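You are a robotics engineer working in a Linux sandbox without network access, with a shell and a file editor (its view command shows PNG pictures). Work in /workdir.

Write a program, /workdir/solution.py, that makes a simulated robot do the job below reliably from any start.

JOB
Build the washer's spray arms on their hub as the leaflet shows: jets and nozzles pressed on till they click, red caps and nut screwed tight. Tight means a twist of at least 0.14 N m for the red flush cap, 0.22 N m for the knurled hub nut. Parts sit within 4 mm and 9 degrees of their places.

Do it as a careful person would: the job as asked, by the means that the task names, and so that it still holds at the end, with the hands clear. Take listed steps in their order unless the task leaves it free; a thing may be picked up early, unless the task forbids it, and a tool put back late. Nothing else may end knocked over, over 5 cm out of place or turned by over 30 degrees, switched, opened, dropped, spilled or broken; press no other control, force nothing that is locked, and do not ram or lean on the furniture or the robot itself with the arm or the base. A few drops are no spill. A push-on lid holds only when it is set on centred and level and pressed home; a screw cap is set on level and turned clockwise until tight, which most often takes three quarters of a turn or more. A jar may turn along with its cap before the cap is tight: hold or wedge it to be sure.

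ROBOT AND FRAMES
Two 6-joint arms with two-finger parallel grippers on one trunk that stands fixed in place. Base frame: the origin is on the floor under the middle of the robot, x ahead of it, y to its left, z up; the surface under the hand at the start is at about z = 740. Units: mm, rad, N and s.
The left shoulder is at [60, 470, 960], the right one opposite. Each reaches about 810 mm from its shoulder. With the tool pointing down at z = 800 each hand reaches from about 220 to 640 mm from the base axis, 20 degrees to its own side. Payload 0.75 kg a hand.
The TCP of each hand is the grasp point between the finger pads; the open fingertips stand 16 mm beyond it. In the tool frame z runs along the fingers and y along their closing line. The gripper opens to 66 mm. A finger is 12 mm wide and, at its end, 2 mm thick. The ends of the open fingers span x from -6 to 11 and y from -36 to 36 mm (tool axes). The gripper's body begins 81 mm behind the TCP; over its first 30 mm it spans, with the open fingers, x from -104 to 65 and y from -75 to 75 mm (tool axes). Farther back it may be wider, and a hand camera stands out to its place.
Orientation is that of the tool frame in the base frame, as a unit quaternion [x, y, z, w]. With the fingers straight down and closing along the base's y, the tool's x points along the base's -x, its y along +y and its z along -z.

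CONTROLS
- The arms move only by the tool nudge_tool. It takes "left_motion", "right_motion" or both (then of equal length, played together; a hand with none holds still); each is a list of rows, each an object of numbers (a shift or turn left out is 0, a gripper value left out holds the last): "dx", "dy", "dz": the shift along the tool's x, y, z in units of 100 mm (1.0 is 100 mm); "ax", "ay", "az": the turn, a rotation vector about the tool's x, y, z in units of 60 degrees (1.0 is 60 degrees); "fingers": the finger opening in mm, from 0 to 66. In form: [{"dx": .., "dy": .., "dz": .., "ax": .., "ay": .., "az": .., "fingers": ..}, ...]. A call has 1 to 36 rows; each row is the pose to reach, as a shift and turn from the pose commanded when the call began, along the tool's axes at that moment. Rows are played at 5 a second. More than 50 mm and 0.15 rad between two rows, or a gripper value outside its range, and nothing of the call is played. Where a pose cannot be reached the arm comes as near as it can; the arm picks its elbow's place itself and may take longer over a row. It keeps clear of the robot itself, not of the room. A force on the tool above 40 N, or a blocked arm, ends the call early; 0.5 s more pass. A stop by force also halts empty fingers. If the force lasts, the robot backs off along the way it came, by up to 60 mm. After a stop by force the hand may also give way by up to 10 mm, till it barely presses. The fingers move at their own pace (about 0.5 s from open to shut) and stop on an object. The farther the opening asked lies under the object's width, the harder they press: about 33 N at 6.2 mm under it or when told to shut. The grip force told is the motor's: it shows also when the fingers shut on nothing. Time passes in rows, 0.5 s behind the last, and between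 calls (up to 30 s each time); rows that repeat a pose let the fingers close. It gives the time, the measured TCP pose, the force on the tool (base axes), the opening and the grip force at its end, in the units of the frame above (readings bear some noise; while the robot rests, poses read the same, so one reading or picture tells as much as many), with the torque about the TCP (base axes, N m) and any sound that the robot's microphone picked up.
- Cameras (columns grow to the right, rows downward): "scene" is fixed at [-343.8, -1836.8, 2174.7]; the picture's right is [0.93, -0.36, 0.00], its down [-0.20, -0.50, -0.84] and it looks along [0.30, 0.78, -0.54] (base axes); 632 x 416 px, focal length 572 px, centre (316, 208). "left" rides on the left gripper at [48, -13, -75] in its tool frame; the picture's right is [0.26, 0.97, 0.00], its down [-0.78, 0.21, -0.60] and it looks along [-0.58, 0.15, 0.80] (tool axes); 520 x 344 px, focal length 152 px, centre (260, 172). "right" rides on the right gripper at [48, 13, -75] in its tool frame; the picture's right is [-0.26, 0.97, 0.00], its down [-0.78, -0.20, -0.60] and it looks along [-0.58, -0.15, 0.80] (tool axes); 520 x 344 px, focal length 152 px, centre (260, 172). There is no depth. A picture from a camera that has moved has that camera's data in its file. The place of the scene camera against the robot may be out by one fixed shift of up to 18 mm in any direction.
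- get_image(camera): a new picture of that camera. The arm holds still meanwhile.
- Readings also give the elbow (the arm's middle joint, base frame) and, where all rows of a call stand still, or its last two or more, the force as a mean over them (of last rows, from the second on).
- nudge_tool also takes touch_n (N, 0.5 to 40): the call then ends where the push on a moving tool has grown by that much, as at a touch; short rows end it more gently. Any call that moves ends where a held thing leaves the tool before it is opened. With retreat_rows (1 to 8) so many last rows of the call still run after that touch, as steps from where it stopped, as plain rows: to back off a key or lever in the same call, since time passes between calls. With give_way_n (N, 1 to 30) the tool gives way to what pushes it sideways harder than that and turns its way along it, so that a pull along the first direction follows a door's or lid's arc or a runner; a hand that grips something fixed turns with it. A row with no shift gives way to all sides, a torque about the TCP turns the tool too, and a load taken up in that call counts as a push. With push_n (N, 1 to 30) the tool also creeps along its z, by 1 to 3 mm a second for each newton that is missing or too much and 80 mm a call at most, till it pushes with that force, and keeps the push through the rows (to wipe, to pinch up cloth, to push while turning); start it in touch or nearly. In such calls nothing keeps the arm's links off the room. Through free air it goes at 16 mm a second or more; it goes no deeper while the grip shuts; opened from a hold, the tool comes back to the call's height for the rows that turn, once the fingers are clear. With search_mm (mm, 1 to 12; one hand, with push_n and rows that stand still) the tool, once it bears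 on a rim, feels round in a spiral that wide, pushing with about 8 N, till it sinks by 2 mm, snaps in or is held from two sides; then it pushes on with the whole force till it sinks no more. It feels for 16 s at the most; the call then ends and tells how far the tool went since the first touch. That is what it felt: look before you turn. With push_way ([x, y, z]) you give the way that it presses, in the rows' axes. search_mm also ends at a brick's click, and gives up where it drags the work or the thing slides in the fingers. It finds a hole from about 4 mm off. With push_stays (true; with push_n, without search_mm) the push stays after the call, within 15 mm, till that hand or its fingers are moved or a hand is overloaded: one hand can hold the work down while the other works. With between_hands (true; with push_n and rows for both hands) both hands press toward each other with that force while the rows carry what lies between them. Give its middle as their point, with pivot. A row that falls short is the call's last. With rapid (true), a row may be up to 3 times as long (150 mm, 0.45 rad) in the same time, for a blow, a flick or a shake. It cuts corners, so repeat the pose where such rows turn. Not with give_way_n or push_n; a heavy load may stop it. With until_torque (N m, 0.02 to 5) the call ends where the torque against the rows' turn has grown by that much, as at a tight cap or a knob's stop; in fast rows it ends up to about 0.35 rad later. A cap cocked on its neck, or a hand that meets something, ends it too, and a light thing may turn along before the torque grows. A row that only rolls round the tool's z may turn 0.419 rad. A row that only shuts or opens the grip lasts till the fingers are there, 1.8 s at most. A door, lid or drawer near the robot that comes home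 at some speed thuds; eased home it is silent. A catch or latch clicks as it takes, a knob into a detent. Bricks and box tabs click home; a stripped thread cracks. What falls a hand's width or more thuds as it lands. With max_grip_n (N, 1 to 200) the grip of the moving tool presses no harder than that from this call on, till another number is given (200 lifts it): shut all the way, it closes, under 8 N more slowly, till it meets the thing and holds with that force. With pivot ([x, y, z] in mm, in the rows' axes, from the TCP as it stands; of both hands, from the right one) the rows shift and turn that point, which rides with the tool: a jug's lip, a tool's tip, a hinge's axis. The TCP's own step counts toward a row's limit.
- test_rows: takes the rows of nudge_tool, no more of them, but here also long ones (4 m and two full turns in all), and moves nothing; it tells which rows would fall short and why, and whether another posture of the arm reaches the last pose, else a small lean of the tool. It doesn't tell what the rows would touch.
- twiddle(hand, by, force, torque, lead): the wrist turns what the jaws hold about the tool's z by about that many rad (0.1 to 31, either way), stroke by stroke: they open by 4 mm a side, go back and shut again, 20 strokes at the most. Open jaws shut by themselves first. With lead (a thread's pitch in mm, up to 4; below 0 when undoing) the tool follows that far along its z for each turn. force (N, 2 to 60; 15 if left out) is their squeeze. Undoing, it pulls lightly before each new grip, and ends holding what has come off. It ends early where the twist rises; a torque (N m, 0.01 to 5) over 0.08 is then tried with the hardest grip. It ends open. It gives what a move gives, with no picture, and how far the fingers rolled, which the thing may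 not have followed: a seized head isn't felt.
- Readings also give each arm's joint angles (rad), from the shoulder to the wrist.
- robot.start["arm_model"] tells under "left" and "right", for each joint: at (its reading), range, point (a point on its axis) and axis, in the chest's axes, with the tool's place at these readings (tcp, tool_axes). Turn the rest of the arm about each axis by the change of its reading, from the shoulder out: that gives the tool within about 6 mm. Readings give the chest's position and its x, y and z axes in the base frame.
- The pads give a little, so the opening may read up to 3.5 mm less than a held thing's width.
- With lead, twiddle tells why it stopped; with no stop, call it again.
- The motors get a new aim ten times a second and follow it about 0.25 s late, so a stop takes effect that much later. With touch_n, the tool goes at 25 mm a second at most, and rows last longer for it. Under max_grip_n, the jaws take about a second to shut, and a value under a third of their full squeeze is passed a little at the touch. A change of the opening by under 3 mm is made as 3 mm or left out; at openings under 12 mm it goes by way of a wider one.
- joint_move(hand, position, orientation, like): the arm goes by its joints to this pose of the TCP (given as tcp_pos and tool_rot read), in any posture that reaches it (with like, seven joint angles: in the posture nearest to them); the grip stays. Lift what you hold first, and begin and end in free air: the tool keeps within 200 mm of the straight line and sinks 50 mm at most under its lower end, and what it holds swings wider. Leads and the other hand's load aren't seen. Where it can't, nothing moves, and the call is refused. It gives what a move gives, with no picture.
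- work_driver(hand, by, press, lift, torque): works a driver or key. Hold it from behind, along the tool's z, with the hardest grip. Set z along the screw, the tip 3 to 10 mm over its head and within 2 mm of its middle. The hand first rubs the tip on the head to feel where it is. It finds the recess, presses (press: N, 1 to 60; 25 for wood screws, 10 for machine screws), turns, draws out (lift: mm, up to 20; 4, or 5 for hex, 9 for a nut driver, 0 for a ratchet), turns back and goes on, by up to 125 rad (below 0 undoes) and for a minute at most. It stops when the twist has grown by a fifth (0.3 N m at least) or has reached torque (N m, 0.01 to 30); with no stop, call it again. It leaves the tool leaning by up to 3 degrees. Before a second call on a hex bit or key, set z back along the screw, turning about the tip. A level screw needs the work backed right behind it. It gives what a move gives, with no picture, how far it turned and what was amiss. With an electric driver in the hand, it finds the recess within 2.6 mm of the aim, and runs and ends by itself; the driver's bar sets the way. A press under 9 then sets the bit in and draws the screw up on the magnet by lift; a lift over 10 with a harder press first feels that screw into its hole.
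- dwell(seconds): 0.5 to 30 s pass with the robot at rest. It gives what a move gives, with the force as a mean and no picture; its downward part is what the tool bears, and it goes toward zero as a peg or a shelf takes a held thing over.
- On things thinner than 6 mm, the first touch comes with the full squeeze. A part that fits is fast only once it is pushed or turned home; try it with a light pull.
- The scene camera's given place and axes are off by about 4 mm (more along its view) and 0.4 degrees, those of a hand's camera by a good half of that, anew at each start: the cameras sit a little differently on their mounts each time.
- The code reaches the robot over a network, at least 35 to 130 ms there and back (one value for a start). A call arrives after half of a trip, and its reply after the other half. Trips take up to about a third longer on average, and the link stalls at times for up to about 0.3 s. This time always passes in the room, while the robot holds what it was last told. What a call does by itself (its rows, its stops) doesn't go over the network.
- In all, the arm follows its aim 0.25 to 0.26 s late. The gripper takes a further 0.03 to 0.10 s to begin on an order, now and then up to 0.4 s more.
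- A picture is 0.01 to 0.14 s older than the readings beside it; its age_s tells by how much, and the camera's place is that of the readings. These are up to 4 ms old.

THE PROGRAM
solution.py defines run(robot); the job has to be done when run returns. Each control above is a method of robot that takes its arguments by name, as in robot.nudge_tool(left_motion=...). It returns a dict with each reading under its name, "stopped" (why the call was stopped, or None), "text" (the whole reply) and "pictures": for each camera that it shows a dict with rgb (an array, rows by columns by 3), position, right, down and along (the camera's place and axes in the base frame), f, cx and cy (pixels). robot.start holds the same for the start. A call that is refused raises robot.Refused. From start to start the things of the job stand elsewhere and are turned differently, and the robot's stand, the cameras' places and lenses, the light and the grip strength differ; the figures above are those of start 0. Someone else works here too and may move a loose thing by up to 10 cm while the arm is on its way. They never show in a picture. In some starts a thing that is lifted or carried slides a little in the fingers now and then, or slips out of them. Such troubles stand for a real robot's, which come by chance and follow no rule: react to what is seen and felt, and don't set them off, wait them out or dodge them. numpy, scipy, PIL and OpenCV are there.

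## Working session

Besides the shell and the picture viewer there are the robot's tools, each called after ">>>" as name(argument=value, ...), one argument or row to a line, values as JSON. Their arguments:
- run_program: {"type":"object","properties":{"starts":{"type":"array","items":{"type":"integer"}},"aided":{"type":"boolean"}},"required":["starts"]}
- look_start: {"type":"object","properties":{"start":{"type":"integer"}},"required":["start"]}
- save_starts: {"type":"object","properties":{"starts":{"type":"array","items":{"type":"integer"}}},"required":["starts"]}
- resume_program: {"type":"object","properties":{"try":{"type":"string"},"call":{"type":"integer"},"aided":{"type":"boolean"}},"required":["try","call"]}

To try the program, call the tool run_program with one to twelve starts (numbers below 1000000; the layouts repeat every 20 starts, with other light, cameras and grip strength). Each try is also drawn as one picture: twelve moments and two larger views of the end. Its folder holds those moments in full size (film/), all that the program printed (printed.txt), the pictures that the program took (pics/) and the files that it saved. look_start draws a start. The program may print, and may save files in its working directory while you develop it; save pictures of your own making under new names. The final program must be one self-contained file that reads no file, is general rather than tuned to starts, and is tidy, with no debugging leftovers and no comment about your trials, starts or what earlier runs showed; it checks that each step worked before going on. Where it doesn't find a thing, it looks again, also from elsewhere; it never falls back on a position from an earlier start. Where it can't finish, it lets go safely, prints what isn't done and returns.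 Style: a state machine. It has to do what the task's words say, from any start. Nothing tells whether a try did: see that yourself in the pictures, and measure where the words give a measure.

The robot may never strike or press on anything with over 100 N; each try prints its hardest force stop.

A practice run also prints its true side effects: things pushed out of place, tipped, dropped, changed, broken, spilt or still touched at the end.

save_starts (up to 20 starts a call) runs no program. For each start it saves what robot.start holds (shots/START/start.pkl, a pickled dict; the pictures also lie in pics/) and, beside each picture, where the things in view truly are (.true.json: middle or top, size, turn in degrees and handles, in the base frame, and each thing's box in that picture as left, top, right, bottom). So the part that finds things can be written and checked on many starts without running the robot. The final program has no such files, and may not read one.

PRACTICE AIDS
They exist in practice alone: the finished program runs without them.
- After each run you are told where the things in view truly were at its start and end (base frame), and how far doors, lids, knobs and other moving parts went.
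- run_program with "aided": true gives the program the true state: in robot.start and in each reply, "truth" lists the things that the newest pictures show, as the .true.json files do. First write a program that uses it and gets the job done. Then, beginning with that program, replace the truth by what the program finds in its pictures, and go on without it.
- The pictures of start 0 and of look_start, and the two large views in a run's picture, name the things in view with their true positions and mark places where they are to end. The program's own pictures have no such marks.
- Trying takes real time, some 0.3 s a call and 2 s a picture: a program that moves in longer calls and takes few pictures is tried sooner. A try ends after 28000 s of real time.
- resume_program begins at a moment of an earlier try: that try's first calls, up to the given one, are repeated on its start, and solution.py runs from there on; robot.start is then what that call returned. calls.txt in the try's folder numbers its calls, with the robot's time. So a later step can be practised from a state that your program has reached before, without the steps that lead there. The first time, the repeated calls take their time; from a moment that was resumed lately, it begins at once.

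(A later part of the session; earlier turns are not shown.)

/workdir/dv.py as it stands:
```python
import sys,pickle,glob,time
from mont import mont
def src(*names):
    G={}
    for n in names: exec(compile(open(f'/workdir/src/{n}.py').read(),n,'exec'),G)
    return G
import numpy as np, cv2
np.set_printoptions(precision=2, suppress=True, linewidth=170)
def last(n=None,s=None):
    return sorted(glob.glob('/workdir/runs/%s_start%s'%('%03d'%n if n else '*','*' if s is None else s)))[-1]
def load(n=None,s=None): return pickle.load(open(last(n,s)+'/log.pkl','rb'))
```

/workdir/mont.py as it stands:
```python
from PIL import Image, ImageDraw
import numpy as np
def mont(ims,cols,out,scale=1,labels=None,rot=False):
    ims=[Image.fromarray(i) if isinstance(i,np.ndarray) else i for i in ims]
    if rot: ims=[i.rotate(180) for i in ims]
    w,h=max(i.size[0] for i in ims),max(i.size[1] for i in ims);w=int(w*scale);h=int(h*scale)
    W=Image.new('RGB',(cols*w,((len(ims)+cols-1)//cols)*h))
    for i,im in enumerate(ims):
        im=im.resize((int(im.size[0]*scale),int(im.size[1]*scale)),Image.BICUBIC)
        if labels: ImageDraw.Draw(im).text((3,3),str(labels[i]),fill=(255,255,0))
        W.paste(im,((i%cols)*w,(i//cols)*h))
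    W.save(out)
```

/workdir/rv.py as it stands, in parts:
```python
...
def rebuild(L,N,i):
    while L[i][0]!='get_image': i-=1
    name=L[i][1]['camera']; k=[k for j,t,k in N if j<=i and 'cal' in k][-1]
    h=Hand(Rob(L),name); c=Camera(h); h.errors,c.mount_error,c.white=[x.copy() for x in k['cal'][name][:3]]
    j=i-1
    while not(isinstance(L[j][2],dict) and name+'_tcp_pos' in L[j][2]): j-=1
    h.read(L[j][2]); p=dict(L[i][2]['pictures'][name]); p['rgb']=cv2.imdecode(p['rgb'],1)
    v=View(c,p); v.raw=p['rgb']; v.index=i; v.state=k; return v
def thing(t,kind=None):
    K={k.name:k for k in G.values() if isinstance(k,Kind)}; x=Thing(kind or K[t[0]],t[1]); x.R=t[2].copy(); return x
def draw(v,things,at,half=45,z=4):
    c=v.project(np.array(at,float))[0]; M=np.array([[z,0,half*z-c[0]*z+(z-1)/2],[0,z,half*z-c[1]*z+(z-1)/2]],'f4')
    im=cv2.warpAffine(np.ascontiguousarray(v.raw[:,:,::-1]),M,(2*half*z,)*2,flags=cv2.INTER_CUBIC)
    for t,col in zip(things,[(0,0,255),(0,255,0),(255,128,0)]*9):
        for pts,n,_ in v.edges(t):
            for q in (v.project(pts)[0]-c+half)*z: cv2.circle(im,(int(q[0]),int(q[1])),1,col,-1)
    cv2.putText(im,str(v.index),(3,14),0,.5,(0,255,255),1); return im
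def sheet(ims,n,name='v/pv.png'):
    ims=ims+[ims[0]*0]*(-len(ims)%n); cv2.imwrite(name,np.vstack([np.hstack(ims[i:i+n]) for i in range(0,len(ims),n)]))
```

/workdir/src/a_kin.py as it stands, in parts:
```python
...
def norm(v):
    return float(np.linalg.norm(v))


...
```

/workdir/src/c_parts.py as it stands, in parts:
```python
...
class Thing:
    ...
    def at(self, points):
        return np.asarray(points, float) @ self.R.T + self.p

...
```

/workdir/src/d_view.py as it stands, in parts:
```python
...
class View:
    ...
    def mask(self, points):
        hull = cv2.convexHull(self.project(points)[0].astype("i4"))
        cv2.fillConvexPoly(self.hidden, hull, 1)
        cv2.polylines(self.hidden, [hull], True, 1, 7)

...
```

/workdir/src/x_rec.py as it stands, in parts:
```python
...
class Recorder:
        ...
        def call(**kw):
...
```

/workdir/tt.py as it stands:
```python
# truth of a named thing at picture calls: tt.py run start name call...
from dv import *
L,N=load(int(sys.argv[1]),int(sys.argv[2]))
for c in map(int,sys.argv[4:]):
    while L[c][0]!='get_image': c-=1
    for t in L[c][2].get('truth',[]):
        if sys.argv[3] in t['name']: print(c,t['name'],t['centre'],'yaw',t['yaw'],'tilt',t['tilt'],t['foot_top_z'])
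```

>>> run_program(
  starts=[0,1,2,5,6,9,10,15],
  aided=true,
)

```text
start 0: the program ran to its end; ended at 496 s after 275 calls; force stops 0; side effects: none; picture: runs/031_start0/film.png
truly, at the start (base frame, mm): grey wash arm middle [501.0, 338.0, 756.0], turned 1.0 degrees; black rinse arm middle [430.0, -178.0, 752.0], turned 0.0 degrees; green spacer middle [437.0, -243.0, 753.0], turned -52.0 degrees; white thrust ring middle [555.0, 261.0, 744.0], turned 20.0 degrees; white thrust ring middle [629.0, 213.0, 744.0], turned 131.0 degrees; blue jet middle [385.0, 593.0, 749.0], turned 18.0 degrees; blue jet middle [502.0, 415.0, 749.0], turned 17.0 degrees; blue jet middle [695.0, 466.0, 749.0], turned -66.0 degrees; blue jet middle [390.0, 462.0, 749.0], turned -26.0 degrees; red flush cap middle [331.0, 469.0, 748.0], turned -65.0 degrees; red flush cap middle [604.0, 432.0, 748.0], turned -29.0 degrees; yellow nozzle middle [425.0, -129.0, 748.0], turned 18.0 degrees; yellow nozzle middle [321.0, -24.0, 748.0], turned 177.0 degrees; yellow nozzle middle [548.0, -225.0, 748.0], turned -10.0 degrees; yellow nozzle middle [323.0, 143.0, 748.0], turned 46.0 degrees; yellow nozzle middle [372.0, 148.0, 748.0], turned -154.0 degrees
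truly, at the end (base frame, mm): grey wash arm middle [470.0, 100.0, 795.0], turned -90.0 degrees; black rinse arm middle [430.0, -178.0, 752.0], turned 0.0 degrees; green spacer middle [437.0, -243.0, 753.0], turned -52.0 degrees; white thrust ring middle [555.0, 261.0, 744.0], turned 20.0 degrees; blue jet middle [470.0, 150.0, 812.0], turned -70.0 degrees; blue jet middle [470.0, 195.0, 812.0], turned -70.0 degrees; red flush cap middle [331.0, 469.0, 748.0], turned -65.0 degrees; yellow nozzle middle [425.0, -129.0, 748.0], turned 18.0 degrees; yellow nozzle middle [372.0, 148.0, 748.0], turned -154.0 degrees; knurled hub nut middle [412.0, -69.0, 748.0], turned 130.0 degrees; red clip middle [400.0, -515.0, 752.0], turned -90.0 degrees; blue stacking post middle [470.0, -520.0, 775.0], turned -90.0 degrees; green divider middle [465.0, -586.0, 776.0], turned 0.0 degrees; divider stand middle [465.0, -640.0, 753.0], turned -90.0 degrees; blue stacking post middle [540.0, -520.0, 775.0], turned -90.0 degrees
blue jet: it was not found again
blue jet: the right hand cannot reach [680. 422. 947.]
blue jet: the right hand cannot reach [694. 419. 947.]
blue jet: the right hand cannot reach [667. 429. 947.]
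blue jet: the right hand cannot reach [680. 422. 947.]
blue jet: the right hand cannot reach [694. 419. 947.]
Not done: blue jet, red cap, red cap, green spacer, rinse arm, yellow nozzle, yellow nozzle, yellow nozzle, yellow nozzle, yellow nozzle, yellow nozzle, white ring, hub nut

start 1: the program ran to its end; ended at 1964 s after 1221 calls; force stops 0; side effects: none; picture: runs/031_start1/film.png
truly, at the start (base frame, mm): grey wash arm middle [437.0, 307.0, 756.0], turned -1.0 degrees; black rinse arm middle [460.0, -231.0, 752.0], turned -14.0 degrees; green spacer middle [306.0, -10.0, 753.0], turned 120.0 degrees; white thrust ring middle [601.0, -19.0, 744.0], turned -166.0 degrees; white thrust ring middle [269.0, 162.0, 744.0], turned 145.0 degrees; blue jet middle [522.0, 157.0, 749.0], turned -106.0 degrees; blue jet middle [365.0, 196.0, 749.0], turned -1.0 degrees; blue jet middle [360.0, 399.0, 749.0], turned -67.0 degrees; blue jet middle [302.0, 429.0, 749.0], turned 138.0 degrees; red flush cap middle [603.0, 376.0, 748.0], turned -114.0 degrees; red flush cap middle [406.0, 506.0, 748.0], turned -67.0 degrees; yellow nozzle middle [285.0, -174.0, 748.0], turned -11.0 degrees; yellow nozzle middle [405.0, -342.0, 748.0], turned 163.0 degrees; yellow nozzle middle [290.0, -429.0, 748.0], turned 55.0 degrees; yellow nozzle middle [437.0, 146.0, 748.0], turned 141.0 degrees; knurled hub nut middle [307.0, 94.0, 748.0], turned -5.0 degrees
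truly, at the end (base frame, mm): grey wash arm middle [420.0, 51.0, 795.0], turned -90.0 degrees; black rinse arm middle [420.0, 50.0, 841.0], turned 1.0 degrees; green spacer middle [421.0, 50.0, 816.0], turned 123.0 degrees; white thrust ring middle [420.0, 51.0, 849.0], turned 148.0 degrees; blue jet middle [421.0, 101.0, 812.0], turned -118.0 degrees; blue jet middle [420.0, 1.0, 812.0], turned -69.0 degrees; blue jet middle [421.0, 146.0, 812.0], turned -94.0 degrees; blue jet middle [420.0, -44.0, 812.0], turned 151.0 degrees; red flush cap middle [420.0, -102.0, 811.0], turned -130.0 degrees; red flush cap middle [421.0, 204.0, 811.0], turned -110.0 degrees; yellow nozzle middle [550.0, 53.0, 854.0], turned 34.0 degrees; yellow nozzle middle [470.0, 51.0, 854.0], turned -145.0 degrees; yellow nozzle middle [370.0, 49.0, 853.0], turned 80.0 degrees; yellow nozzle middle [510.0, 52.0, 854.0], turned 27.0 degrees; knurled hub nut middle [420.0, 50.0, 862.0], turned -15.0 degrees; red clip middle [350.0, -565.0, 752.0], turned -90.0 degrees
yellow nozzle: it did not click
yellow nozzle: it did not click
yellow nozzle: it did not click
The spray arms are built.

start 2: the program ran to its end; ended at 1735 s after 1044 calls; force stops 0; side effects: none; picture: runs/031_start2/film.png
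truly, at the start (base frame, mm): grey wash arm middle [462.0, 221.0, 756.0], turned 5.0 degrees; black rinse arm middle [443.0, -259.0, 752.0], turned -14.0 degrees; green spacer middle [385.0, 142.0, 753.0], turned 96.0 degrees; white thrust ring middle [464.0, 398.0, 744.0], turned 47.0 degrees; white thrust ring middle [616.0, 135.0, 744.0], turned 77.0 degrees; blue jet middle [474.0, -172.0, 749.0], turned 102.0 degrees; blue jet middle [389.0, 362.0, 749.0], turned -146.0 degrees; blue jet middle [436.0, 298.0, 749.0], turned -53.0 degrees; blue jet middle [411.0, 55.0, 749.0], turned 126.0 degrees; red flush cap middle [528.0, 77.0, 748.0], turned -147.0 degrees; red flush cap middle [547.0, 345.0, 748.0], turned -171.0 degrees; yellow nozzle middle [311.0, -390.0, 748.0], turned -65.0 degrees; yellow nozzle middle [361.0, -37.0, 748.0], turned -99.0 degrees; yellow nozzle middle [355.0, -100.0, 748.0], turned 34.0 degrees; yellow nozzle middle [386.0, -154.0, 748.0], turned 43.0 degrees; knurled hub nut middle [365.0, -365.0, 748.0], turned -17.0 degrees
truly, at the end (base frame, mm): grey wash arm middle [470.0, -50.0, 795.0], turned -90.0 degrees; black rinse arm middle [470.0, -50.0, 841.0], turned 0.0 degrees; green spacer middle [470.0, -50.0, 816.0], turned 99.0 degrees; white thrust ring middle [464.0, 398.0, 744.0], turned 47.0 degrees; blue jet middle [470.0, -100.0, 812.0], turned 148.0 degrees; blue jet middle [470.0, -145.0, 812.0], turned 143.0 degrees; red flush cap middle [471.0, 103.0, 811.0], turned -148.0 degrees; red flush cap middle [470.0, -203.0, 811.0], turned 106.0 degrees; yellow nozzle middle [600.0, -50.0, 854.0], turned -34.0 degrees; yellow nozzle middle [470.0, -448.0, 748.0], turned -23.0 degrees; yellow nozzle middle [287.0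, -128.0, 748.0], turned -98.0 degrees; yellow nozzle middle [560.0, -50.0, 854.0], turned -7.0 degrees; yellow nozzle middle [285.0, -11.0, 748.0], turned 151.0 degrees; yellow nozzle middle [520.0, -50.0, 853.0], turned 12.0 degrees; knurled hub nut middle [365.0, -365.0, 748.0], turned -17.0 degrees; red clip middle [400.0, -665.0, 752.0], turned -90.0 degrees
yellow nozzle: it did not click
yellow nozzle: it did not click
yellow nozzle: it did not click
yellow nozzle: it did not click
yellow nozzle: it did not click
Not done: yellow nozzle, yellow nozzle, yellow nozzle, white ring, hub nut

start 5: the program ran to its end; ended at 3186 s after 1954 calls; force stops 0; side effects: none; picture: runs/031_start5/film.png
truly, at the start (base frame, mm): grey wash arm middle [490.0, 195.0, 756.0], turned 0.0 degrees; black rinse arm middle [466.0, -279.0, 752.0], turned -1.0 degrees; green spacer middle [573.0, -32.0, 753.0], turned -82.0 degrees; white thrust ring middle [362.0, -36.0, 744.0], turned -151.0 degrees; white thrust ring middle [409.0, 343.0, 744.0], turned 110.0 degrees; blue jet middle [375.0, 76.0, 749.0], turned 155.0 degrees; blue jet middle [331.0, 307.0, 749.0], turned 96.0 degrees; blue jet middle [304.0, 61.0, 749.0], turned -26.0 degrees; red flush cap middle [360.0, 29.0, 748.0], turned -79.0 degrees; red flush cap middle [587.0, 297.0, 748.0], turned -148.0 degrees; yellow nozzle middle [654.0, -52.0, 748.0], turned -88.0 degrees; yellow nozzle middle [514.0, -388.0, 748.0], turned 106.0 degrees; yellow nozzle middle [557.0, -137.0, 748.0], turned -61.0 degrees; yellow nozzle middle [332.0, -341.0, 748.0], turned -55.0 degrees; yellow nozzle middle [614.0, -396.0, 748.0], turned -127.0 degrees; yellow nozzle middle [341.0, -155.0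, 748.0], turned -108.0 degrees
truly, at the end (base frame, mm): grey wash arm middle [470.0, -50.0, 795.0], turned -90.0 degrees; black rinse arm middle [470.0, -50.0, 841.0], turned 0.0 degrees; green spacer middle [470.0, -51.0, 816.0], turned -61.0 degrees; white thrust ring middle [470.0, -51.0, 849.0], turned 122.0 degrees; blue jet middle [471.0, 45.0, 812.0], turned 161.0 degrees; blue jet middle [470.0, 0.0, 812.0], turned 91.0 degrees; blue jet middle [470.0, -145.0, 812.0], turned 35.0 degrees; blue jet middle [470.0, -100.0, 812.0], turned -35.0 degrees; red flush cap middle [470.0, -203.0, 811.0], turned -100.0 degrees; red flush cap middle [471.0, 103.0, 811.0], turned -173.0 degrees; yellow nozzle middle [420.0, -50.0, 853.0], turned -47.0 degrees; yellow nozzle middle [520.0, -50.0, 854.0], turned 167.0 degrees; yellow nozzle middle [340.0, -50.0, 853.0], turned -85.0 degrees; yellow nozzle middle [380.0, -50.0, 853.0], turned -104.0 degrees; knurled hub nut middle [470.0, -50.0, 862.0], turned 91.0 degrees; red clip middle [400.0, -665.0, 752.0], turned -90.0 degrees
red cap: it stood on the rim
red cap: it stood on the rim
yellow nozzle: it did not click
yellow nozzle: it did not click
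yellow nozzle: it stood on the rim
hub nut: no hand can bring it to its place
hub nut: it is not seen between the fingers
hub nut: it is not on its seat
hub nut: it is not seen between the fingers
hub nut: it is not seen between the fingers
The spray arms are built.

start 6: the program ran to its end; ended at 1726 s after 1054 calls; force stops 0; side effects: none; picture: runs/031_start6/film.png
truly, at the start (base frame, mm): grey wash arm middle [520.0, 195.0, 756.0], turned 0.0 degrees; black rinse arm middle [454.0, -433.0, 752.0], turned 74.0 degrees; green spacer middle [540.0, 95.0, 753.0], turned -23.0 degrees; white thrust ring middle [634.0, -93.0, 744.0], turned -130.0 degrees; white thrust ring middle [376.0, 58.0, 744.0], turned 114.0 degrees; blue jet middle [425.0, 348.0, 749.0], turned -169.0 degrees; blue jet middle [550.0, 257.0, 749.0], turned 124.0 degrees; blue jet middle [435.0, 105.0, 749.0], turned -48.0 degrees; blue jet middle [482.0, 299.0, 749.0], turned -157.0 degrees; red flush cap middle [418.0, 272.0, 748.0], turned 114.0 degrees; red flush cap middle [587.0, 341.0, 748.0], turned -102.0 degrees; yellow nozzle middle [428.0, -94.0, 748.0], turned 102.0 degrees; yellow nozzle middle [408.0, -171.0, 748.0], turned -52.0 degrees; yellow nozzle middle [497.0, -242.0, 748.0], turned -113.0 degrees; yellow nozzle middle [561.0, -209.0, 748.0], turned -5.0 degrees; knurled hub nut middle [485.0, -185.0, 748.0], turned -47.0 degrees
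truly, at the end (base frame, mm): grey wash arm middle [520.0, -50.0, 795.0], turned -91.0 degrees; black rinse arm middle [520.0, -49.0, 841.0], turned 0.0 degrees; green spacer middle [520.0, -50.0, 816.0], turned -38.0 degrees; white thrust ring middle [519.0, -50.0, 849.0], turned -175.0 degrees; blue jet middle [521.0, 0.0, 812.0], turned 86.0 degrees; blue jet middle [522.0, 45.0, 812.0], turned -177.0 degrees; red flush cap middle [519.0, -203.0, 811.0], turned 55.0 degrees; red flush cap middle [522.0, 103.0, 811.0], turned -127.0 degrees; yellow nozzle middle [470.0, -49.0, 854.0], turned -48.0 degrees; yellow nozzle middle [430.0, -49.0, 854.0], turned -116.0 degrees; knurled hub nut middle [520.0, -50.0, 869.0], turned 88.0 degrees; red clip middle [450.0, -665.0, 752.0], turned -90.0 degrees; blue stacking post middle [520.0, -670.0, 775.0], turned -90.0 degrees; green divider middle [515.0, -736.0, 776.0], turned 0.0 degrees; blue tray middle [510.0, 720.0, 755.0], turned -90.0 degrees; blue stacking post middle [590.0, -670.0, 775.0], turned -90.0 degrees
hub nut: it is not seen between the fingers
hub nut: it is not on its seat
hub nut: it is not seen between the fingers
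hub nut: it is not seen between the fingers
hub nut: it is not seen between the fingers
hub nut: it is not seen between the fingers
Not done: hub nut

start 9: the program ran to its end; ended at 933 s after 539 calls; force stops 0; side effects: none; picture: runs/031_start9/film.png
truly, at the start (base frame, mm): grey wash arm middle [470.0, 245.0, 756.0], turned 0.0 degrees; black rinse arm middle [479.0, -257.0, 752.0], turned 2.0 degrees; green spacer middle [537.0, -165.0, 753.0], turned -24.0 degrees; white thrust ring middle [401.0, 338.0, 744.0], turned -37.0 degrees; white thrust ring middle [532.0, 134.0, 744.0], turned 17.0 degrees; blue jet middle [368.0, 44.0, 749.0], turned -35.0 degrees; blue jet middle [581.0, -63.0, 749.0], turned -140.0 degrees; blue jet middle [585.0, -21.0, 749.0], turned -4.0 degrees; red flush cap middle [534.0, 336.0, 748.0], turned 95.0 degrees; red flush cap middle [612.0, 55.0, 748.0], turned 150.0 degrees; yellow nozzle middle [453.0, -122.0, 748.0], turned 122.0 degrees; yellow nozzle middle [339.0, -110.0, 748.0], turned -177.0 degrees; yellow nozzle middle [301.0, -47.0, 748.0], turned 55.0 degrees; yellow nozzle middle [476.0, 91.0, 748.0], turned -37.0 degrees; yellow nozzle middle [534.0, -328.0, 748.0], turned 93.0 degrees; knurled hub nut middle [326.0, -385.0, 748.0], turned 31.0 degrees
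truly, at the end (base frame, mm): grey wash arm middle [470.0, 0.0, 795.0], turned -90.0 degrees; black rinse arm middle [479.0, -257.0, 752.0], turned 2.0 degrees; white thrust ring middle [401.0, 338.0, 744.0], turned -37.0 degrees; blue jet middle [469.0, -95.0, 812.0], turned -53.0 degrees; red flush cap middle [463.0, 396.0, 748.0], turned -150.0 degrees; yellow nozzle middle [370.0, -121.0, 748.0], turned 117.0 degrees; yellow nozzle middle [339.0, -110.0, 748.0], turned -177.0 degrees; knurled hub nut middle [326.0, -385.0, 748.0], turned 31.0 degrees; red clip middle [400.0, -615.0, 752.0], turned -90.0 degrees; blue stacking post middle [470.0, -620.0, 775.0], turned -90.0 degrees; green divider middle [465.0, -686.0, 776.0], turned 0.0 degrees; blue stacking post middle [540.0, -620.0, 775.0], turned -90.0 degrees; divider stand middle [465.0, -740.0, 753.0], turned -90.0 degrees; blue tray middle [460.0, 770.0, 755.0], turned -90.0 degrees
wash arm: it meets something above its seat
red cap: the left hand cannot reach [ 459. -151.  825.]
red cap: the left hand cannot reach [ 456. -151.  833.]
red cap: the left hand cannot reach [ 457. -150.  825.]
red cap: it stood on the rim
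red cap: the wash arm is not seen on the hub
red cap: the wash arm is not seen on the hub
Not done: red cap, green spacer, rinse arm, yellow nozzle, yellow nozzle, yellow nozzle, yellow nozzle, yellow nozzle, yellow nozzle, white ring, hub nut

start 10: the program ran to its end; ended at 1909 s after 1148 calls; force stops 0; side effects: none; picture: runs/031_start10/film.png
truly, at the start (base frame, mm): grey wash arm middle [449.0, 92.0, 756.0], turned 2.0 degrees; black rinse arm middle [587.0, -626.0, 752.0], turned -20.0 degrees; green spacer middle [587.0, 28.0, 753.0], turned 5.0 degrees; white thrust ring middle [540.0, -75.0, 744.0], turned 70.0 degrees; white thrust ring middle [585.0, -149.0, 744.0], turned 61.0 degrees; blue jet middle [632.0, -245.0, 749.0], turned 52.0 degrees; blue jet middle [676.0, 98.0, 749.0], turned -29.0 degrees; blue jet middle [575.0, 208.0, 749.0], turned -64.0 degrees; blue jet middle [463.0, 203.0, 749.0], turned 49.0 degrees; red flush cap middle [307.0, 190.0, 748.0], turned 36.0 degrees; red flush cap middle [415.0, 183.0, 748.0], turned 159.0 degrees; yellow nozzle middle [424.0, -348.0, 748.0], turned -163.0 degrees; yellow nozzle middle [459.0, -419.0, 748.0], turned 35.0 degrees; yellow nozzle middle [329.0, -325.0, 748.0], turned -148.0 degrees; yellow nozzle middle [518.0, -313.0, 748.0], turned -51.0 degrees; yellow nozzle middle [384.0, -342.0, 748.0], turned -35.0 degrees
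truly, at the end (base frame, mm): grey wash arm middle [470.0, -200.0, 795.0], turned -88.0 degrees; black rinse arm middle [470.0, -200.0, 841.0], turned 0.0 degrees; green spacer middle [471.0, -200.0, 816.0], turned -74.0 degrees; white thrust ring middle [470.0, -199.0, 849.0], turned 105.0 degrees; blue jet middle [469.0, -150.0, 812.0], turned 115.0 degrees; blue jet middle [467.0, -105.0, 812.0], turned -24.0 degrees; blue jet middle [473.0, -295.0, 812.0], turned -113.0 degrees; red flush cap middle [475.0, -353.0, 811.0], turned 18.0 degrees; red flush cap middle [466.0, -47.0, 811.0], turned -152.0 degrees; yellow nozzle middle [380.0, -200.0, 854.0], turned -129.0 degrees; yellow nozzle middle [600.0, -199.0, 854.0], turned 75.0 degrees; yellow nozzle middle [560.0, -200.0, 854.0], turned 22.0 degrees; yellow nozzle middle [420.0, -200.0, 854.0], turned -137.0 degrees; yellow nozzle middle [341.0, -200.0, 854.0], turned -161.0 degrees; yellow nozzle middle [520.0, -200.0, 854.0], turned -34.0 degrees; knurled hub nut middle [465.0, -199.0, 870.0], turned -85.0 degrees
blue jet: it stood on the rim
blue jet: it stood on the rim
red cap: it stood on the rim
hub nut: it is not on its seat
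hub nut: it is not seen between the fingers
hub nut: it is not seen between the fingers
hub nut: it is not on its seat
hub nut: it is not on its seat
hub nut: it is not on its seat
Not done: hub nut

start 15: the program ran to its end; ended at 1711 s after 973 calls; force stops 0; side effects: none; picture: runs/031_start15/film.png
truly, at the start (base frame, mm): grey wash arm middle [520.0, 245.0, 756.0], turned 0.0 degrees; black rinse arm middle [360.0, -339.0, 752.0], turned -84.0 degrees; green spacer middle [507.0, -337.0, 753.0], turned 144.0 degrees; white thrust ring middle [433.0, 63.0, 744.0], turned -113.0 degrees; white thrust ring middle [432.0, 336.0, 744.0], turned 114.0 degrees; blue jet middle [693.0, 438.0, 749.0], turned 81.0 degrees; blue jet middle [515.0, 184.0, 749.0], turned -25.0 degrees; blue jet middle [531.0, 331.0, 749.0], turned -62.0 degrees; blue jet middle [363.0, 156.0, 749.0], turned -142.0 degrees; red flush cap middle [472.0, 440.0, 748.0], turned 81.0 degrees; red flush cap middle [536.0, 100.0, 748.0], turned 150.0 degrees; yellow nozzle middle [388.0, -154.0, 748.0], turned 83.0 degrees; yellow nozzle middle [400.0, -41.0, 748.0], turned 13.0 degrees; yellow nozzle middle [623.0, -79.0, 748.0], turned 134.0 degrees; yellow nozzle middle [515.0, -228.0, 748.0], turned 124.0 degrees; yellow nozzle middle [515.0, -178.0, 748.0], turned -23.0 degrees
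truly, at the end (base frame, mm): grey wash arm middle [520.0, 0.0, 795.0], turned -91.0 degrees; black rinse arm middle [520.0, 0.0, 841.0], turned 179.0 degrees; green spacer middle [520.0, 0.0, 816.0], turned -143.0 degrees; white thrust ring middle [520.0, 0.0, 849.0], turned 134.0 degrees; blue jet middle [519.0, -50.0, 812.0], turned -41.0 degrees; blue jet middle [522.0, 95.0, 812.0], turned -85.0 degrees; blue jet middle [519.0, -95.0, 812.0], turned -166.0 degrees; red flush cap middle [523.0, 153.0, 811.0], turned 49.0 degrees; red flush cap middle [517.0, -153.0, 811.0], turned 118.0 degrees; yellow nozzle middle [610.0, -1.0, 854.0], turned 90.0 degrees; yellow nozzle middle [390.0, 2.0, 854.0], turned -14.0 degrees; yellow nozzle middle [650.0, -1.0, 854.0], turned -19.0 degrees; yellow nozzle middle [570.0, 0.0, 854.0], turned 147.0 degrees; knurled hub nut middle [618.0, -297.0, 748.0], turned -27.0 degrees; red clip middle [450.0, -615.0, 752.0], turned -90.0 degrees; blue stacking post middle [520.0, -620.0, 775.0], turned -90.0 degrees
hub nut: no hand can bring it to its place
hub nut: no hand can bring it to its place
hub nut: no hand can bring it to its place
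hub nut: no hand can bring it to its place
hub nut: no hand can bring it to its place
hub nut: no hand can bring it to its place
Not done: hub nut
```

```bash
cd /workdir && python3 pr.py 31 1 2 5 6 10 15 | grep " y " | cut -c1-150 | sed 's/ y / /; s/ tip/ /'
```

```text
1:655 l r129 t35 g23 3| (0.7,-1.1,-5.8) 4N-7.1 8N-11.6* end(-0.3,-0.8) 
1:680 r r89 t35 g23 4| (-0.3,1.4,0.2) 4N-0.1 8N-1.5 12N-9.4* end(-1.2,0.2) 
1:706 r r50 t44 g23 5| (1.1,1.7,6.2) 4N6.1 8N5.8 12N5.6 16N4.5 19N0.2 22N-1.4 end(-0.5,0.6) FAIL
1:722 r r50 t44 g23 2| (0.0,3.8,5.3) 4N4.8 8N4.2 12N2.4 16N1.2 19N-3.2* end(-1.8,0.4) 
1:752 r r49 t12 g23 6| (-2.1,-0.3,5.4) 4N5.0 8N5.0 12N3.7 16N3.3 19N0.1 22N-3.6 end(-1.5,1.9) FAIL
1:789 r r48 t12 g23 4| (-1.9,-0.2,6.2) 4N6.1 8N5.8 12N5.4 16N4.2 19N3.3 22N-1.9 end(-0.6,2.0) FAIL
1:823 r r50 t12 g23 4| (1.9,-1.6,4.3) 4N3.2 8N2.5 12N-0.0 16N-4.1* end(1.5,-0.2) 
1:848 r r92 t44 g23 5| (-0.1,-0.9,-0.4) 4N-1.2 8N-2.4 12N-9.5* end(0.9,1.8) 
1:875 l r131 t44 g23 4| (-1.1,1.9,-4.0) 4N-5.9 8N-6.7 12N-10.9 16N-16.5* end(1.1,-1.2) 
2:796 r r128 t35 g32 5| (0.9,2.5,-3.8) 4N-6.7 8N-10.5 12N-14.8* end(-0.0,0.9) 
2:823 r r88 t24 g33 3| (0.0,4.1,2.2) 4N0.5 8N0.5 12N-1.6 16N-3.3 19N-6.2 22N-13.3 end(-1.1,0.2) FAIL
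2:862 r r88 t24 g33 4| (0.8,1.5,-0.3) 4N-0.8 8N-4.3 12N-9.4* end(-0.1,0.8) 
2:889 r r49 t24 g33 3| (1.0,1.0,5.9) 4N5.7 8N4.7 12N2.8 16N-2.3* end(-0.3,-0.3) 
2:922 r r52 t12 g33 2| (1.3,-0.7,6.1) 4N5.7 8N5.0 12N4.6 16N4.3 19N3.6 22N2.2 end(1.1,-0.4) FAIL
2:957 r r50 t0 g33 6| (-0.5,-1.2,2.7) 4N1.7 8N1.2 12N1.0 16N0.7 19N0.6 22N-0.2 end(-0.3,-0.4) FAIL
2:988 r r50 t0 g33 3| (-0.1,-0.3,5.2) 4N5.3 8N4.8 12N4.2 16N3.9 19N3.0 22N1.9 end(-1.3,-0.3) FAIL
2:1026 r r52 t0 g33 2| (1.0,-0.1,4.8) 4N4.4 8N4.2 12N3.0 16N2.3 19N0.8 22N-1.9 end(1.1,-1.6) FAIL
5:760 r r129 t35 g33 3| (0.1,3.1,-3.5) 4N-3.8 8N-6.2 12N-12.3* end(-0.8,1.2) 
5:790 r r88 t24 g33 5| (-1.6,3.3,1.1) 4N1.2 8N-1.1 12N-9.5* end(0.2,-0.0) 
5:814 r r49 t24 g33 4| (0.7,0.5,5.5) 4N5.4 8N3.4 12N-0.6* end(-0.2,-0.1) 
5:841 r r50 t0 g33 4| (-1.7,1.3,6.8) 4N6.7 8N6.3 12N5.8 16N5.0 19N3.8 22N3.0 end(-2.8,1.6) FAIL
5:856 r r50 t0 g33 3| (-0.9,1.4,5.7) 4N5.4 8N5.1 12N4.6 16N3.7 19N2.9 22N1.7 end(-0.4,2.1) FAIL
5:892 r r50 t0 g33 3| (2.0,-1.4,4.2) 4N3.9 8N3.1 12N0.9 16N-3.0* end(1.8,-0.8) 
5:919 r r90 t12 g33 3| (0.6,-4.5,2.3) 4N2.9 end(0.8,-2.5) FAIL
5:931 r r91 t12 g33 3| (2.4,0.6,0.6) 4N0.5 8N0.5 12N-2.0 16N-6.9* end(2.4,2.5) 
5:959 r r130 t12 g32 6| (1.6,-0.7,-5.9) 4N-7.7 8N-10.3 12N-14.3* end(1.2,0.5) 
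6:772 r r129 t50 g33 7| (2.1,0.2,-4.6) 4N-7.7 8N-11.8 12N-16.2* end(1.5,-1.2) 
6:796 r r89 t35 g33 5| (0.5,3.4,-0.1) 4N-3.8 8N-6.4 12N-11.3* end(2.5,0.5) 
6:820 r r49 t35 g34 5| (2.7,-0.6,4.3) 4N3.7 8N1.7 12N0.1 16N-3.9* end(2.0,-1.2) 
6:845 r r51 t12 g33 5| (0.1,-0.3,4.3) 4N3.5 8N1.8 12N0.0 16N-4.3* end(-0.6,0.7) 
6:870 r r92 t24 g33 5| (-1.6,0.1,-0.4) 4N-0.9 8N-2.2 12N-7.1 16N-11.4* end(-2.0,1.6) 
6:895 r r131 t12 g33 5| (-0.7,-0.5,-5.0) 4N-6.8 8N-9.7 12N-14.5* end(-1.4,1.0) 
10:788 r r128 t12 g33 4| (0.7,3.3,-5.0) 4N-6.8 8N-11.0 12N-16.7* end(0.4,0.3) 
10:812 r r89 t12 g32 5| (0.5,0.8,-0.7) 4N-1.1 8N-2.0 12N-9.0* end(-0.2,0.9) 
10:836 r r49 t0 g33 4| (0.3,0.9,4.0) 4N3.9 8N3.5 12N0.9 16N-2.9* end(-0.1,0.6) 
10:861 r r51 t0 g33 2| (0.7,-1.1,1.0) 4N1.1 8N0.5 12N-0.8 16N-4.7* end(0.4,-0.4) 
10:886 r r91 t12 g33 5| (0.6,-2.5,-1.5) 4N-1.6 8N-1.9 12N-4.3 16N-8.0* end(0.7,-1.3) 
10:913 r r130 t24 g33 4| (1.5,-1.3,-8.2) 4N-10.2* end(1.6,-0.8) 
15:727 l r129 t55 g33 5| (1.6,-1.5,-1.9) 4N-2.8 8N-7.5 12N-13.9* end(-0.2,1.1) 
15:754 l r88 t44 g33 4| (1.6,-1.1,2.7) 4N1.0 8N-2.4 12N-7.1* end(0.7,0.5) 
15:781 l r48 t35 g33 4| (2.5,-0.4,3.4) 4N3.4 8N1.9 12N-2.9* end(1.4,0.2) 
15:806 r r51 t24 g33 4| (-0.5,-0.9,3.8) 4N2.4 8N1.3 12N-1.0 16N-4.7* end(-0.7,0.7) 
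15:833 r r91 t12 g33 4| (-0.2,-0.8,1.1) 4N0.8 8N-0.3 12N-4.1 16N-9.7* end(0.2,2.1) 
15:858 r r130 t24 g33 4| (-0.4,1.8,-5.1) 4N-7.8 8N-10.3 12N-15.3* end(-1.1,4.0) 
```

```bash
cd /workdir && cat > ld.py <<'E'
# landings with truth: ld.py run kindletter start...
from dv import *
rows=[]
for s in sys.argv[3:]:
    L,N=load(int(sys.argv[1]),int(s))
    for n,(i,tag,k) in enumerate(N):
        if tag=='>set_on' and k['part'][0][0] in sys.argv[2]:
            j,_,kl=[x for x in N[:n] if x[1]=='<look_at_load'][-1]
            T=L[j][2].get('truth',[]); nm='wash' if k['seat']<9 else 'rinse'
            p,R=kl['pose']; est=p+R@kl['hold'][0]; hub=k['hub'][1]; pl=k['place'][1]
            arm=[t for t in T if nm in t['name']]
            held=sorted([t for t in T if k['part'][0].split()[-1] in t['name']],key=lambda t:np.linalg.norm(t['centre']-est-[0,0,8]))
            if not arm or not held: continue
            ok=next(t for _,t,_ in N[n+1:] if t in('!set_on','!press','>level_arm'))
            u=(pl-hub)*[1,1,0]; r=np.linalg.norm(u); u/=r; v=np.cross([0,0,1],u); r0=min((50,90,95,130,152),key=lambda x:abs(x-r))
            a=np.radians(arm[0]['yaw']); d=np.array([np.cos(a),np.sin(a),0]); d*=np.sign(d@u); peg=np.array(arm[0]['centre'])+r0*d
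            e=(pl-est)-(peg-np.array(held[0]['centre']))
            p,R=k['pose']; m=p+R@k['hold'][0]-pl
            rows.append((r0*np.sign(u[0]+u[1]),e@u,e@v,m@u,m@v,ok[0]=='!'))
            if ok[0]=='!' or '-v' in sys.argv[2]: print(s,i,k['hand'][0],'r%d'%rows[-1][0],'vision(%.1f,%.1f) hand(%.1f,%.1f) sum(%.1f,%.1f)'%(e@u,e@v,m@u,m@v,(e+m)@u,(e+m)@v),'yaw',(arm[0]['yaw']+45)%90-45,'tilts',arm[0]['tilt'],held[0]['tilt'],ok)
rows=np.array(rows)
for r in sorted(set(rows[:,0])):
    x=rows[rows[:,0]==r]; print('r%4d n%2d fail%2d'%(r,len(x),x[:,5].sum()),'mean',x[:,1:5].mean(0).round(1),'sd',x[:,1:5].std(0).round(1))
E
python3 ld.py 31 y 1 2 5 6 10 15; python3 ld.py 31 br 0 1 2 5 6 9 10 15
```

```text
1 706 r r50 vision(1.6,1.5) hand(0.5,-0.7) sum(2.1,0.8) yaw 1.0 tilts 0 0 !press
1 752 r r-50 vision(-1.1,0.1) hand(-0.4,-0.3) sum(-1.5,-0.2) yaw 1.0 tilts 0 1 !press
1 789 r r-50 vision(-2.8,0.2) hand(-0.0,0.1) sum(-2.9,0.3) yaw 0.0 tilts 0 0 !press
2 823 r r90 vision(-0.4,-2.1) hand(0.7,-0.2) sum(0.3,-2.3) yaw 0.0 tilts 0 0 !press
2 922 r r-50 vision(0.2,-0.2) hand(-0.1,0.7) sum(0.1,0.5) yaw 0.0 tilts 0 128 !press
2 957 r r-50 vision(-2.0,-0.2) hand(0.0,0.6) sum(-2.0,0.4) yaw 0.0 tilts 0 128 !press
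2 988 r r-50 vision(-2.3,-1.5) hand(-0.4,-0.4) sum(-2.7,-1.8) yaw 0.0 tilts 0 128 !press
2 1026 r r-50 vision(-0.4,-0.7) hand(-0.3,0.5) sum(-0.7,-0.2) yaw 1.0 tilts 0 86 !press
5 841 r r-50 vision(-1.6,0.8) hand(0.5,-0.1) sum(-1.1,0.7) yaw 0.0 tilts 0 1 !press
5 856 r r-50 vision(-2.6,1.5) hand(0.7,-0.2) sum(-1.9,1.3) yaw 0.0 tilts 0 3 !press
5 919 r r-90 vision(-40.2,1.1) hand(-0.7,-0.6) sum(-40.9,0.6) yaw 0.0 tilts 0 1 !set_on
r-130 n 5 fail 0 mean [-0.4 -0.3  0.3  0.2] sd [1.5 1.4 0.4 0.6]
r -90 n 6 fail 1 mean [-12.9   0.6  -0.5  -0.3] sd [18.8  1.1  0.5  0.5]
r -50 n13 fail 8 mean [-1.  -0.   0.1  0. ] sd [1.2 1.1 0.5 0.5]
r  50 n 7 fail 1 mean [ 0.5  0.2  0.5 -0.2] sd [1.3 0.8 0.6 0.7]
r  90 n 7 fail 1 mean [-0.3 -0.8  0.1 -0. ] sd [1.  1.1 0.8 0.5]
r 130 n 6 fail 0 mean [-0.1 -0.5 -0.   0.7] sd [0.7 1.  0.8 1.5]
5 303 l r152 vision(-0.1,-0.4) hand(0.1,-2.0) sum(-0.1,-2.4) yaw 1.0 tilts 0 0 !set_on
5 318 l r152 vision(-1.5,-0.8) hand(-0.2,0.9) sum(-1.7,0.1) yaw 0.0 tilts 0 1 !set_on
9 465 l r-152 vision(2.8,1.9) hand(0.5,1.7) sum(3.3,3.6) yaw -3.0 tilts 0 1 !set_on
9 474 l r-152 vision(3.2,1.0) hand(0.5,-0.2) sum(3.7,0.8) yaw -3.0 tilts 0 1 !set_on
9 483 l r-152 vision(2.5,-0.1) hand(0.7,-0.5) sum(3.2,-0.5) yaw -3.0 tilts 0 1 !set_on
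9 511 l r-152 vision(4.0,-0.1) hand(0.1,0.5) sum(4.2,0.4) yaw -3.0 tilts 0 0 !set_on
10 180 r r50 vision(-2.8,-1.7) hand(-0.5,-0.9) sum(-3.3,-2.5) yaw 0.0 tilts 0 0 !set_on
10 255 r r-50 vision(1.5,0.1) hand(0.6,0.5) sum(2.1,0.6) yaw 0.0 tilts 0 1 !set_on
10 537 r r-152 vision(0.8,0.5) hand(0.7,0.2) sum(1.5,0.8) yaw -2.0 tilts 0 0 !set_on
r-152 n11 fail 5 mean [1.3 0.2 0.3 0.4] sd [1.6 1.2 0.4 0.7]
r -95 n 7 fail 0 mean [ 0.   0.4 -0.1 -0. ] sd [1.1 1.1 0.2 0.6]
r -50 n 9 fail 1 mean [0.5 0.3 0.2 0.2] sd [1.  0.9 0.5 0.5]
r  50 n 9 fail 1 mean [-0.9 -0.4 -0.3 -0.2] sd [0.9 0.7 0.5 0.4]
r  95 n 8 fail 0 mean [-0.5 -0.7 -0.2 -0.2] sd [0.5 0.8 0.9 0.4]
r 152 n 9 fail 2 mean [-0.4 -0.4  0.3 -0.1] sd [0.8 0.6 0.5 0.8]
```

```bash
cd /workdir && cat > ld2.py <<'E'
from dv import *
rows=[]
for d in sorted(glob.glob('runs/031_start*')+glob.glob('runs/029_start*')):
    L,N=pickle.load(open(d+'/log.pkl','rb'))
    for n,(i,tag,k) in enumerate(N):
        if tag=='>set_on':
            j,_,kl=[x for x in N[:n] if x[1]=='<look_at_load'][-1]
            T=L[j][2].get('truth',[]); nm='wash' if k['seat']<9 else 'rinse'
            p,R=kl['pose']; est=p+R@kl['hold'][0]; hub=k['hub'][1]; pl=k['place'][1]
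            arm=[t for t in T if nm in t['name']]
            held=sorted([t for t in T if k['part'][0].split()[-1] in t['name']],key=lambda t:np.linalg.norm(t['centre']-est-[0,0,8]))
            if not arm or not held or held[0]['tilt']>5 or arm[0]['tilt']>0: continue
            u=(pl-hub)*[1,1,0]; r=np.linalg.norm(u); u/=r; r0=min((50,90,95,130,152),key=lambda x:abs(x-r))
            a=np.radians(arm[0]['yaw']); dd=np.array([np.cos(a),np.sin(a),0]); dd*=np.sign(dd@u); peg=np.array(arm[0]['centre'])+r0*dd; peg[2]=803 if nm=='wash' else 845
            c=np.array(held[0]['centre'],float); c[2]-={'b':9,'r':8,'y':8.5}[k['part'][0][0]]
            e=(pl-est)-(peg-c)
            if abs(e).max()>6: continue
            hd=k['move'][5]; f=np.array([np.cos(hd),np.sin(hd),0]); sd=np.cross([0,0,1],f)*(1 if k['hand']=='left' else -1)
            rows.append(('bry'.index(k['part'][0][0]),np.degrees(k['hold'][2]),e@f,e@sd,e[2],pl[2]-peg[2],est[2]-c[2],e@u*np.sign(u@f),abs(u@f),e@np.cross([0,0,1],u)))
X=np.array(rows)
for kk in range(3):
    x=X[X[:,0]==kk]; print('bry'[kk],len(x),'fwd,side,z,placez,heldz,alongarm mean',x[:,2:8].mean(0).round(2),'sd',x[:,2:8].std(0).round(2),'across sd %.2f'%x[:,9].std())
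    A=np.c_[np.ones(len(x)),x[:,4],x[:,1]/30]; co=np.linalg.lstsq(A,x[:,2],rcond=None)[0]; print('   fwd ~ 1,ez,tilt/30',co.round(2),'res %.2f'%(x[:,2]-A@co).std())
    A=np.c_[np.ones(len(x)),x[:,5],x[:,6]]; co=np.linalg.lstsq(A,x[:,2],rcond=None)[0]; print('   fwd ~ 1,placez,heldz',co.round(2),'res %.2f'%(x[:,2]-A@co).std())
E
python3 ld2.py; python3 tr.py 31 2 | grep -n "seat 1[23]" | grep -v "set_on\|line_up\|>press\|recover" | cut -c1-150 | head -8; python3 tt.py 31 2 nozzle 905 910 | awk '$10!=0' | cut -c1-100
```

```text
b 55 fwd,side,z,placez,heldz,alongarm mean [ 0.32  0.21 -0.89  0.21  1.1   0.18] sd [0.89 1.11 0.84 0.57 0.62 1.03] across sd 1.02
   fwd ~ 1,ez,tilt/30 [-0.02 -0.45 -0.14] res 0.80
   fwd ~ 1,placez,heldz [ 0.04 -0.57  0.36] res 0.80
r 39 fwd,side,z,placez,heldz,alongarm mean [ 0.35 -0.41  0.23 -0.1  -0.33  0.65] sd [1.39 1.17 1.   0.56 0.6  1.23] across sd 1.27
   fwd ~ 1,ez,tilt/30 [ 0.31 -0.51  0.31] res 1.24
   fwd ~ 1,placez,heldz [ 0.44 -0.73  0.48] res 1.25
y 44 fwd,side,z,placez,heldz,alongarm mean [-0.01  0.27 -0.18  0.41  0.59  0.15] sd [0.93 1.38 1.19 0.96 0.71 1.22] across sd 1.13
   fwd ~ 1,ez,tilt/30 [-0.12 -0.32  0.07] res 0.85
   fwd ~ 1,placez,heldz [ 0.23 -0.51 -0.04] res 0.79
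82:872 1473s >fetch  r seat 12 yellow nozzle [385.2 -152.8 740.0] cost 2.0 right tilt 24 pick 74 place [519.9 -49.0 845.0] 42
86:899 1515s >check  r seat 12
87:900 1515s >fetch  r seat 13 yellow nozzle [428.0 -288.6 740.0] cost 0.8 right tilt 0 pick 26 place [420.0 -50.0 845.0] 49
88:902 1520s >search  r seat 13
89:908 1532s >fetch  r seat 13 yellow nozzle [447.5 -275.0 740.0] cost 0.9 right tilt 12 pick 42 place [420.0 -50.0 845.0] 49
96:934 1569s >set_aside  r seat 13
97:934 1569s >put_down  r seat 13
98:941 1581s >fetch  r seat 13 yellow nozzle [424.4 -289.5 740.0] cost 0.8 right tilt 0 pick 26 place [420.0 -49.1 845.3] 49
904 yellow nozzle [448.0, -274.0, 748.0] yaw 13.0 tilt 128 [735.0, 761.0]
904 yellow nozzle [560.0, -50.0, 854.0] yaw -7.0 tilt 1 [845.0, 862.0]
904 yellow nozzle [520.0, -50.0, 853.0] yaw 12.0 tilt 1 [845.0, 862.0]
910 yellow nozzle [448.0, -274.0, 748.0] yaw 13.0 tilt 128 [735.0, 761.0]
910 yellow nozzle [560.0, -50.0, 854.0] yaw -7.0 tilt 1 [845.0, 862.0]
910 yellow nozzle [520.0, -50.0, 853.0] yaw 12.0 tilt 1 [845.0, 862.0]
```

```bash
cd /workdir && cat > lv.py <<'E'
# look pictures before set_on calls: lv.py run start:call...
from rv import *
ims=[]
for sc in sys.argv[2:]:
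    s,c=map(int,sc.split(':')); L,N=load(int(sys.argv[1]),s)
    looks=[(i,k) for i,t,k in N if t=='<look_at_load' and i<=c][-2:]
    for i,k in looks:
        v=rebuild(L,N,i); A=[a for j,t,a in N if t=='adjust' and j==i]; arm=thing(A[-1]['after'][0]); held=thing(A[0]['after'][0]); v.mask(held.at(held.kind.hull))
        pl=[k for j,t,k in N if t=='>set_on' and j>=c][0]['place'][1]
        ims.append(draw(v,[arm],pl+[0,0,10],half=60,z=3))
sheet(ims,4)
E
python3 lv.py 31 1:789 5:856 9:474 10:180
```

```text
(no output)
```

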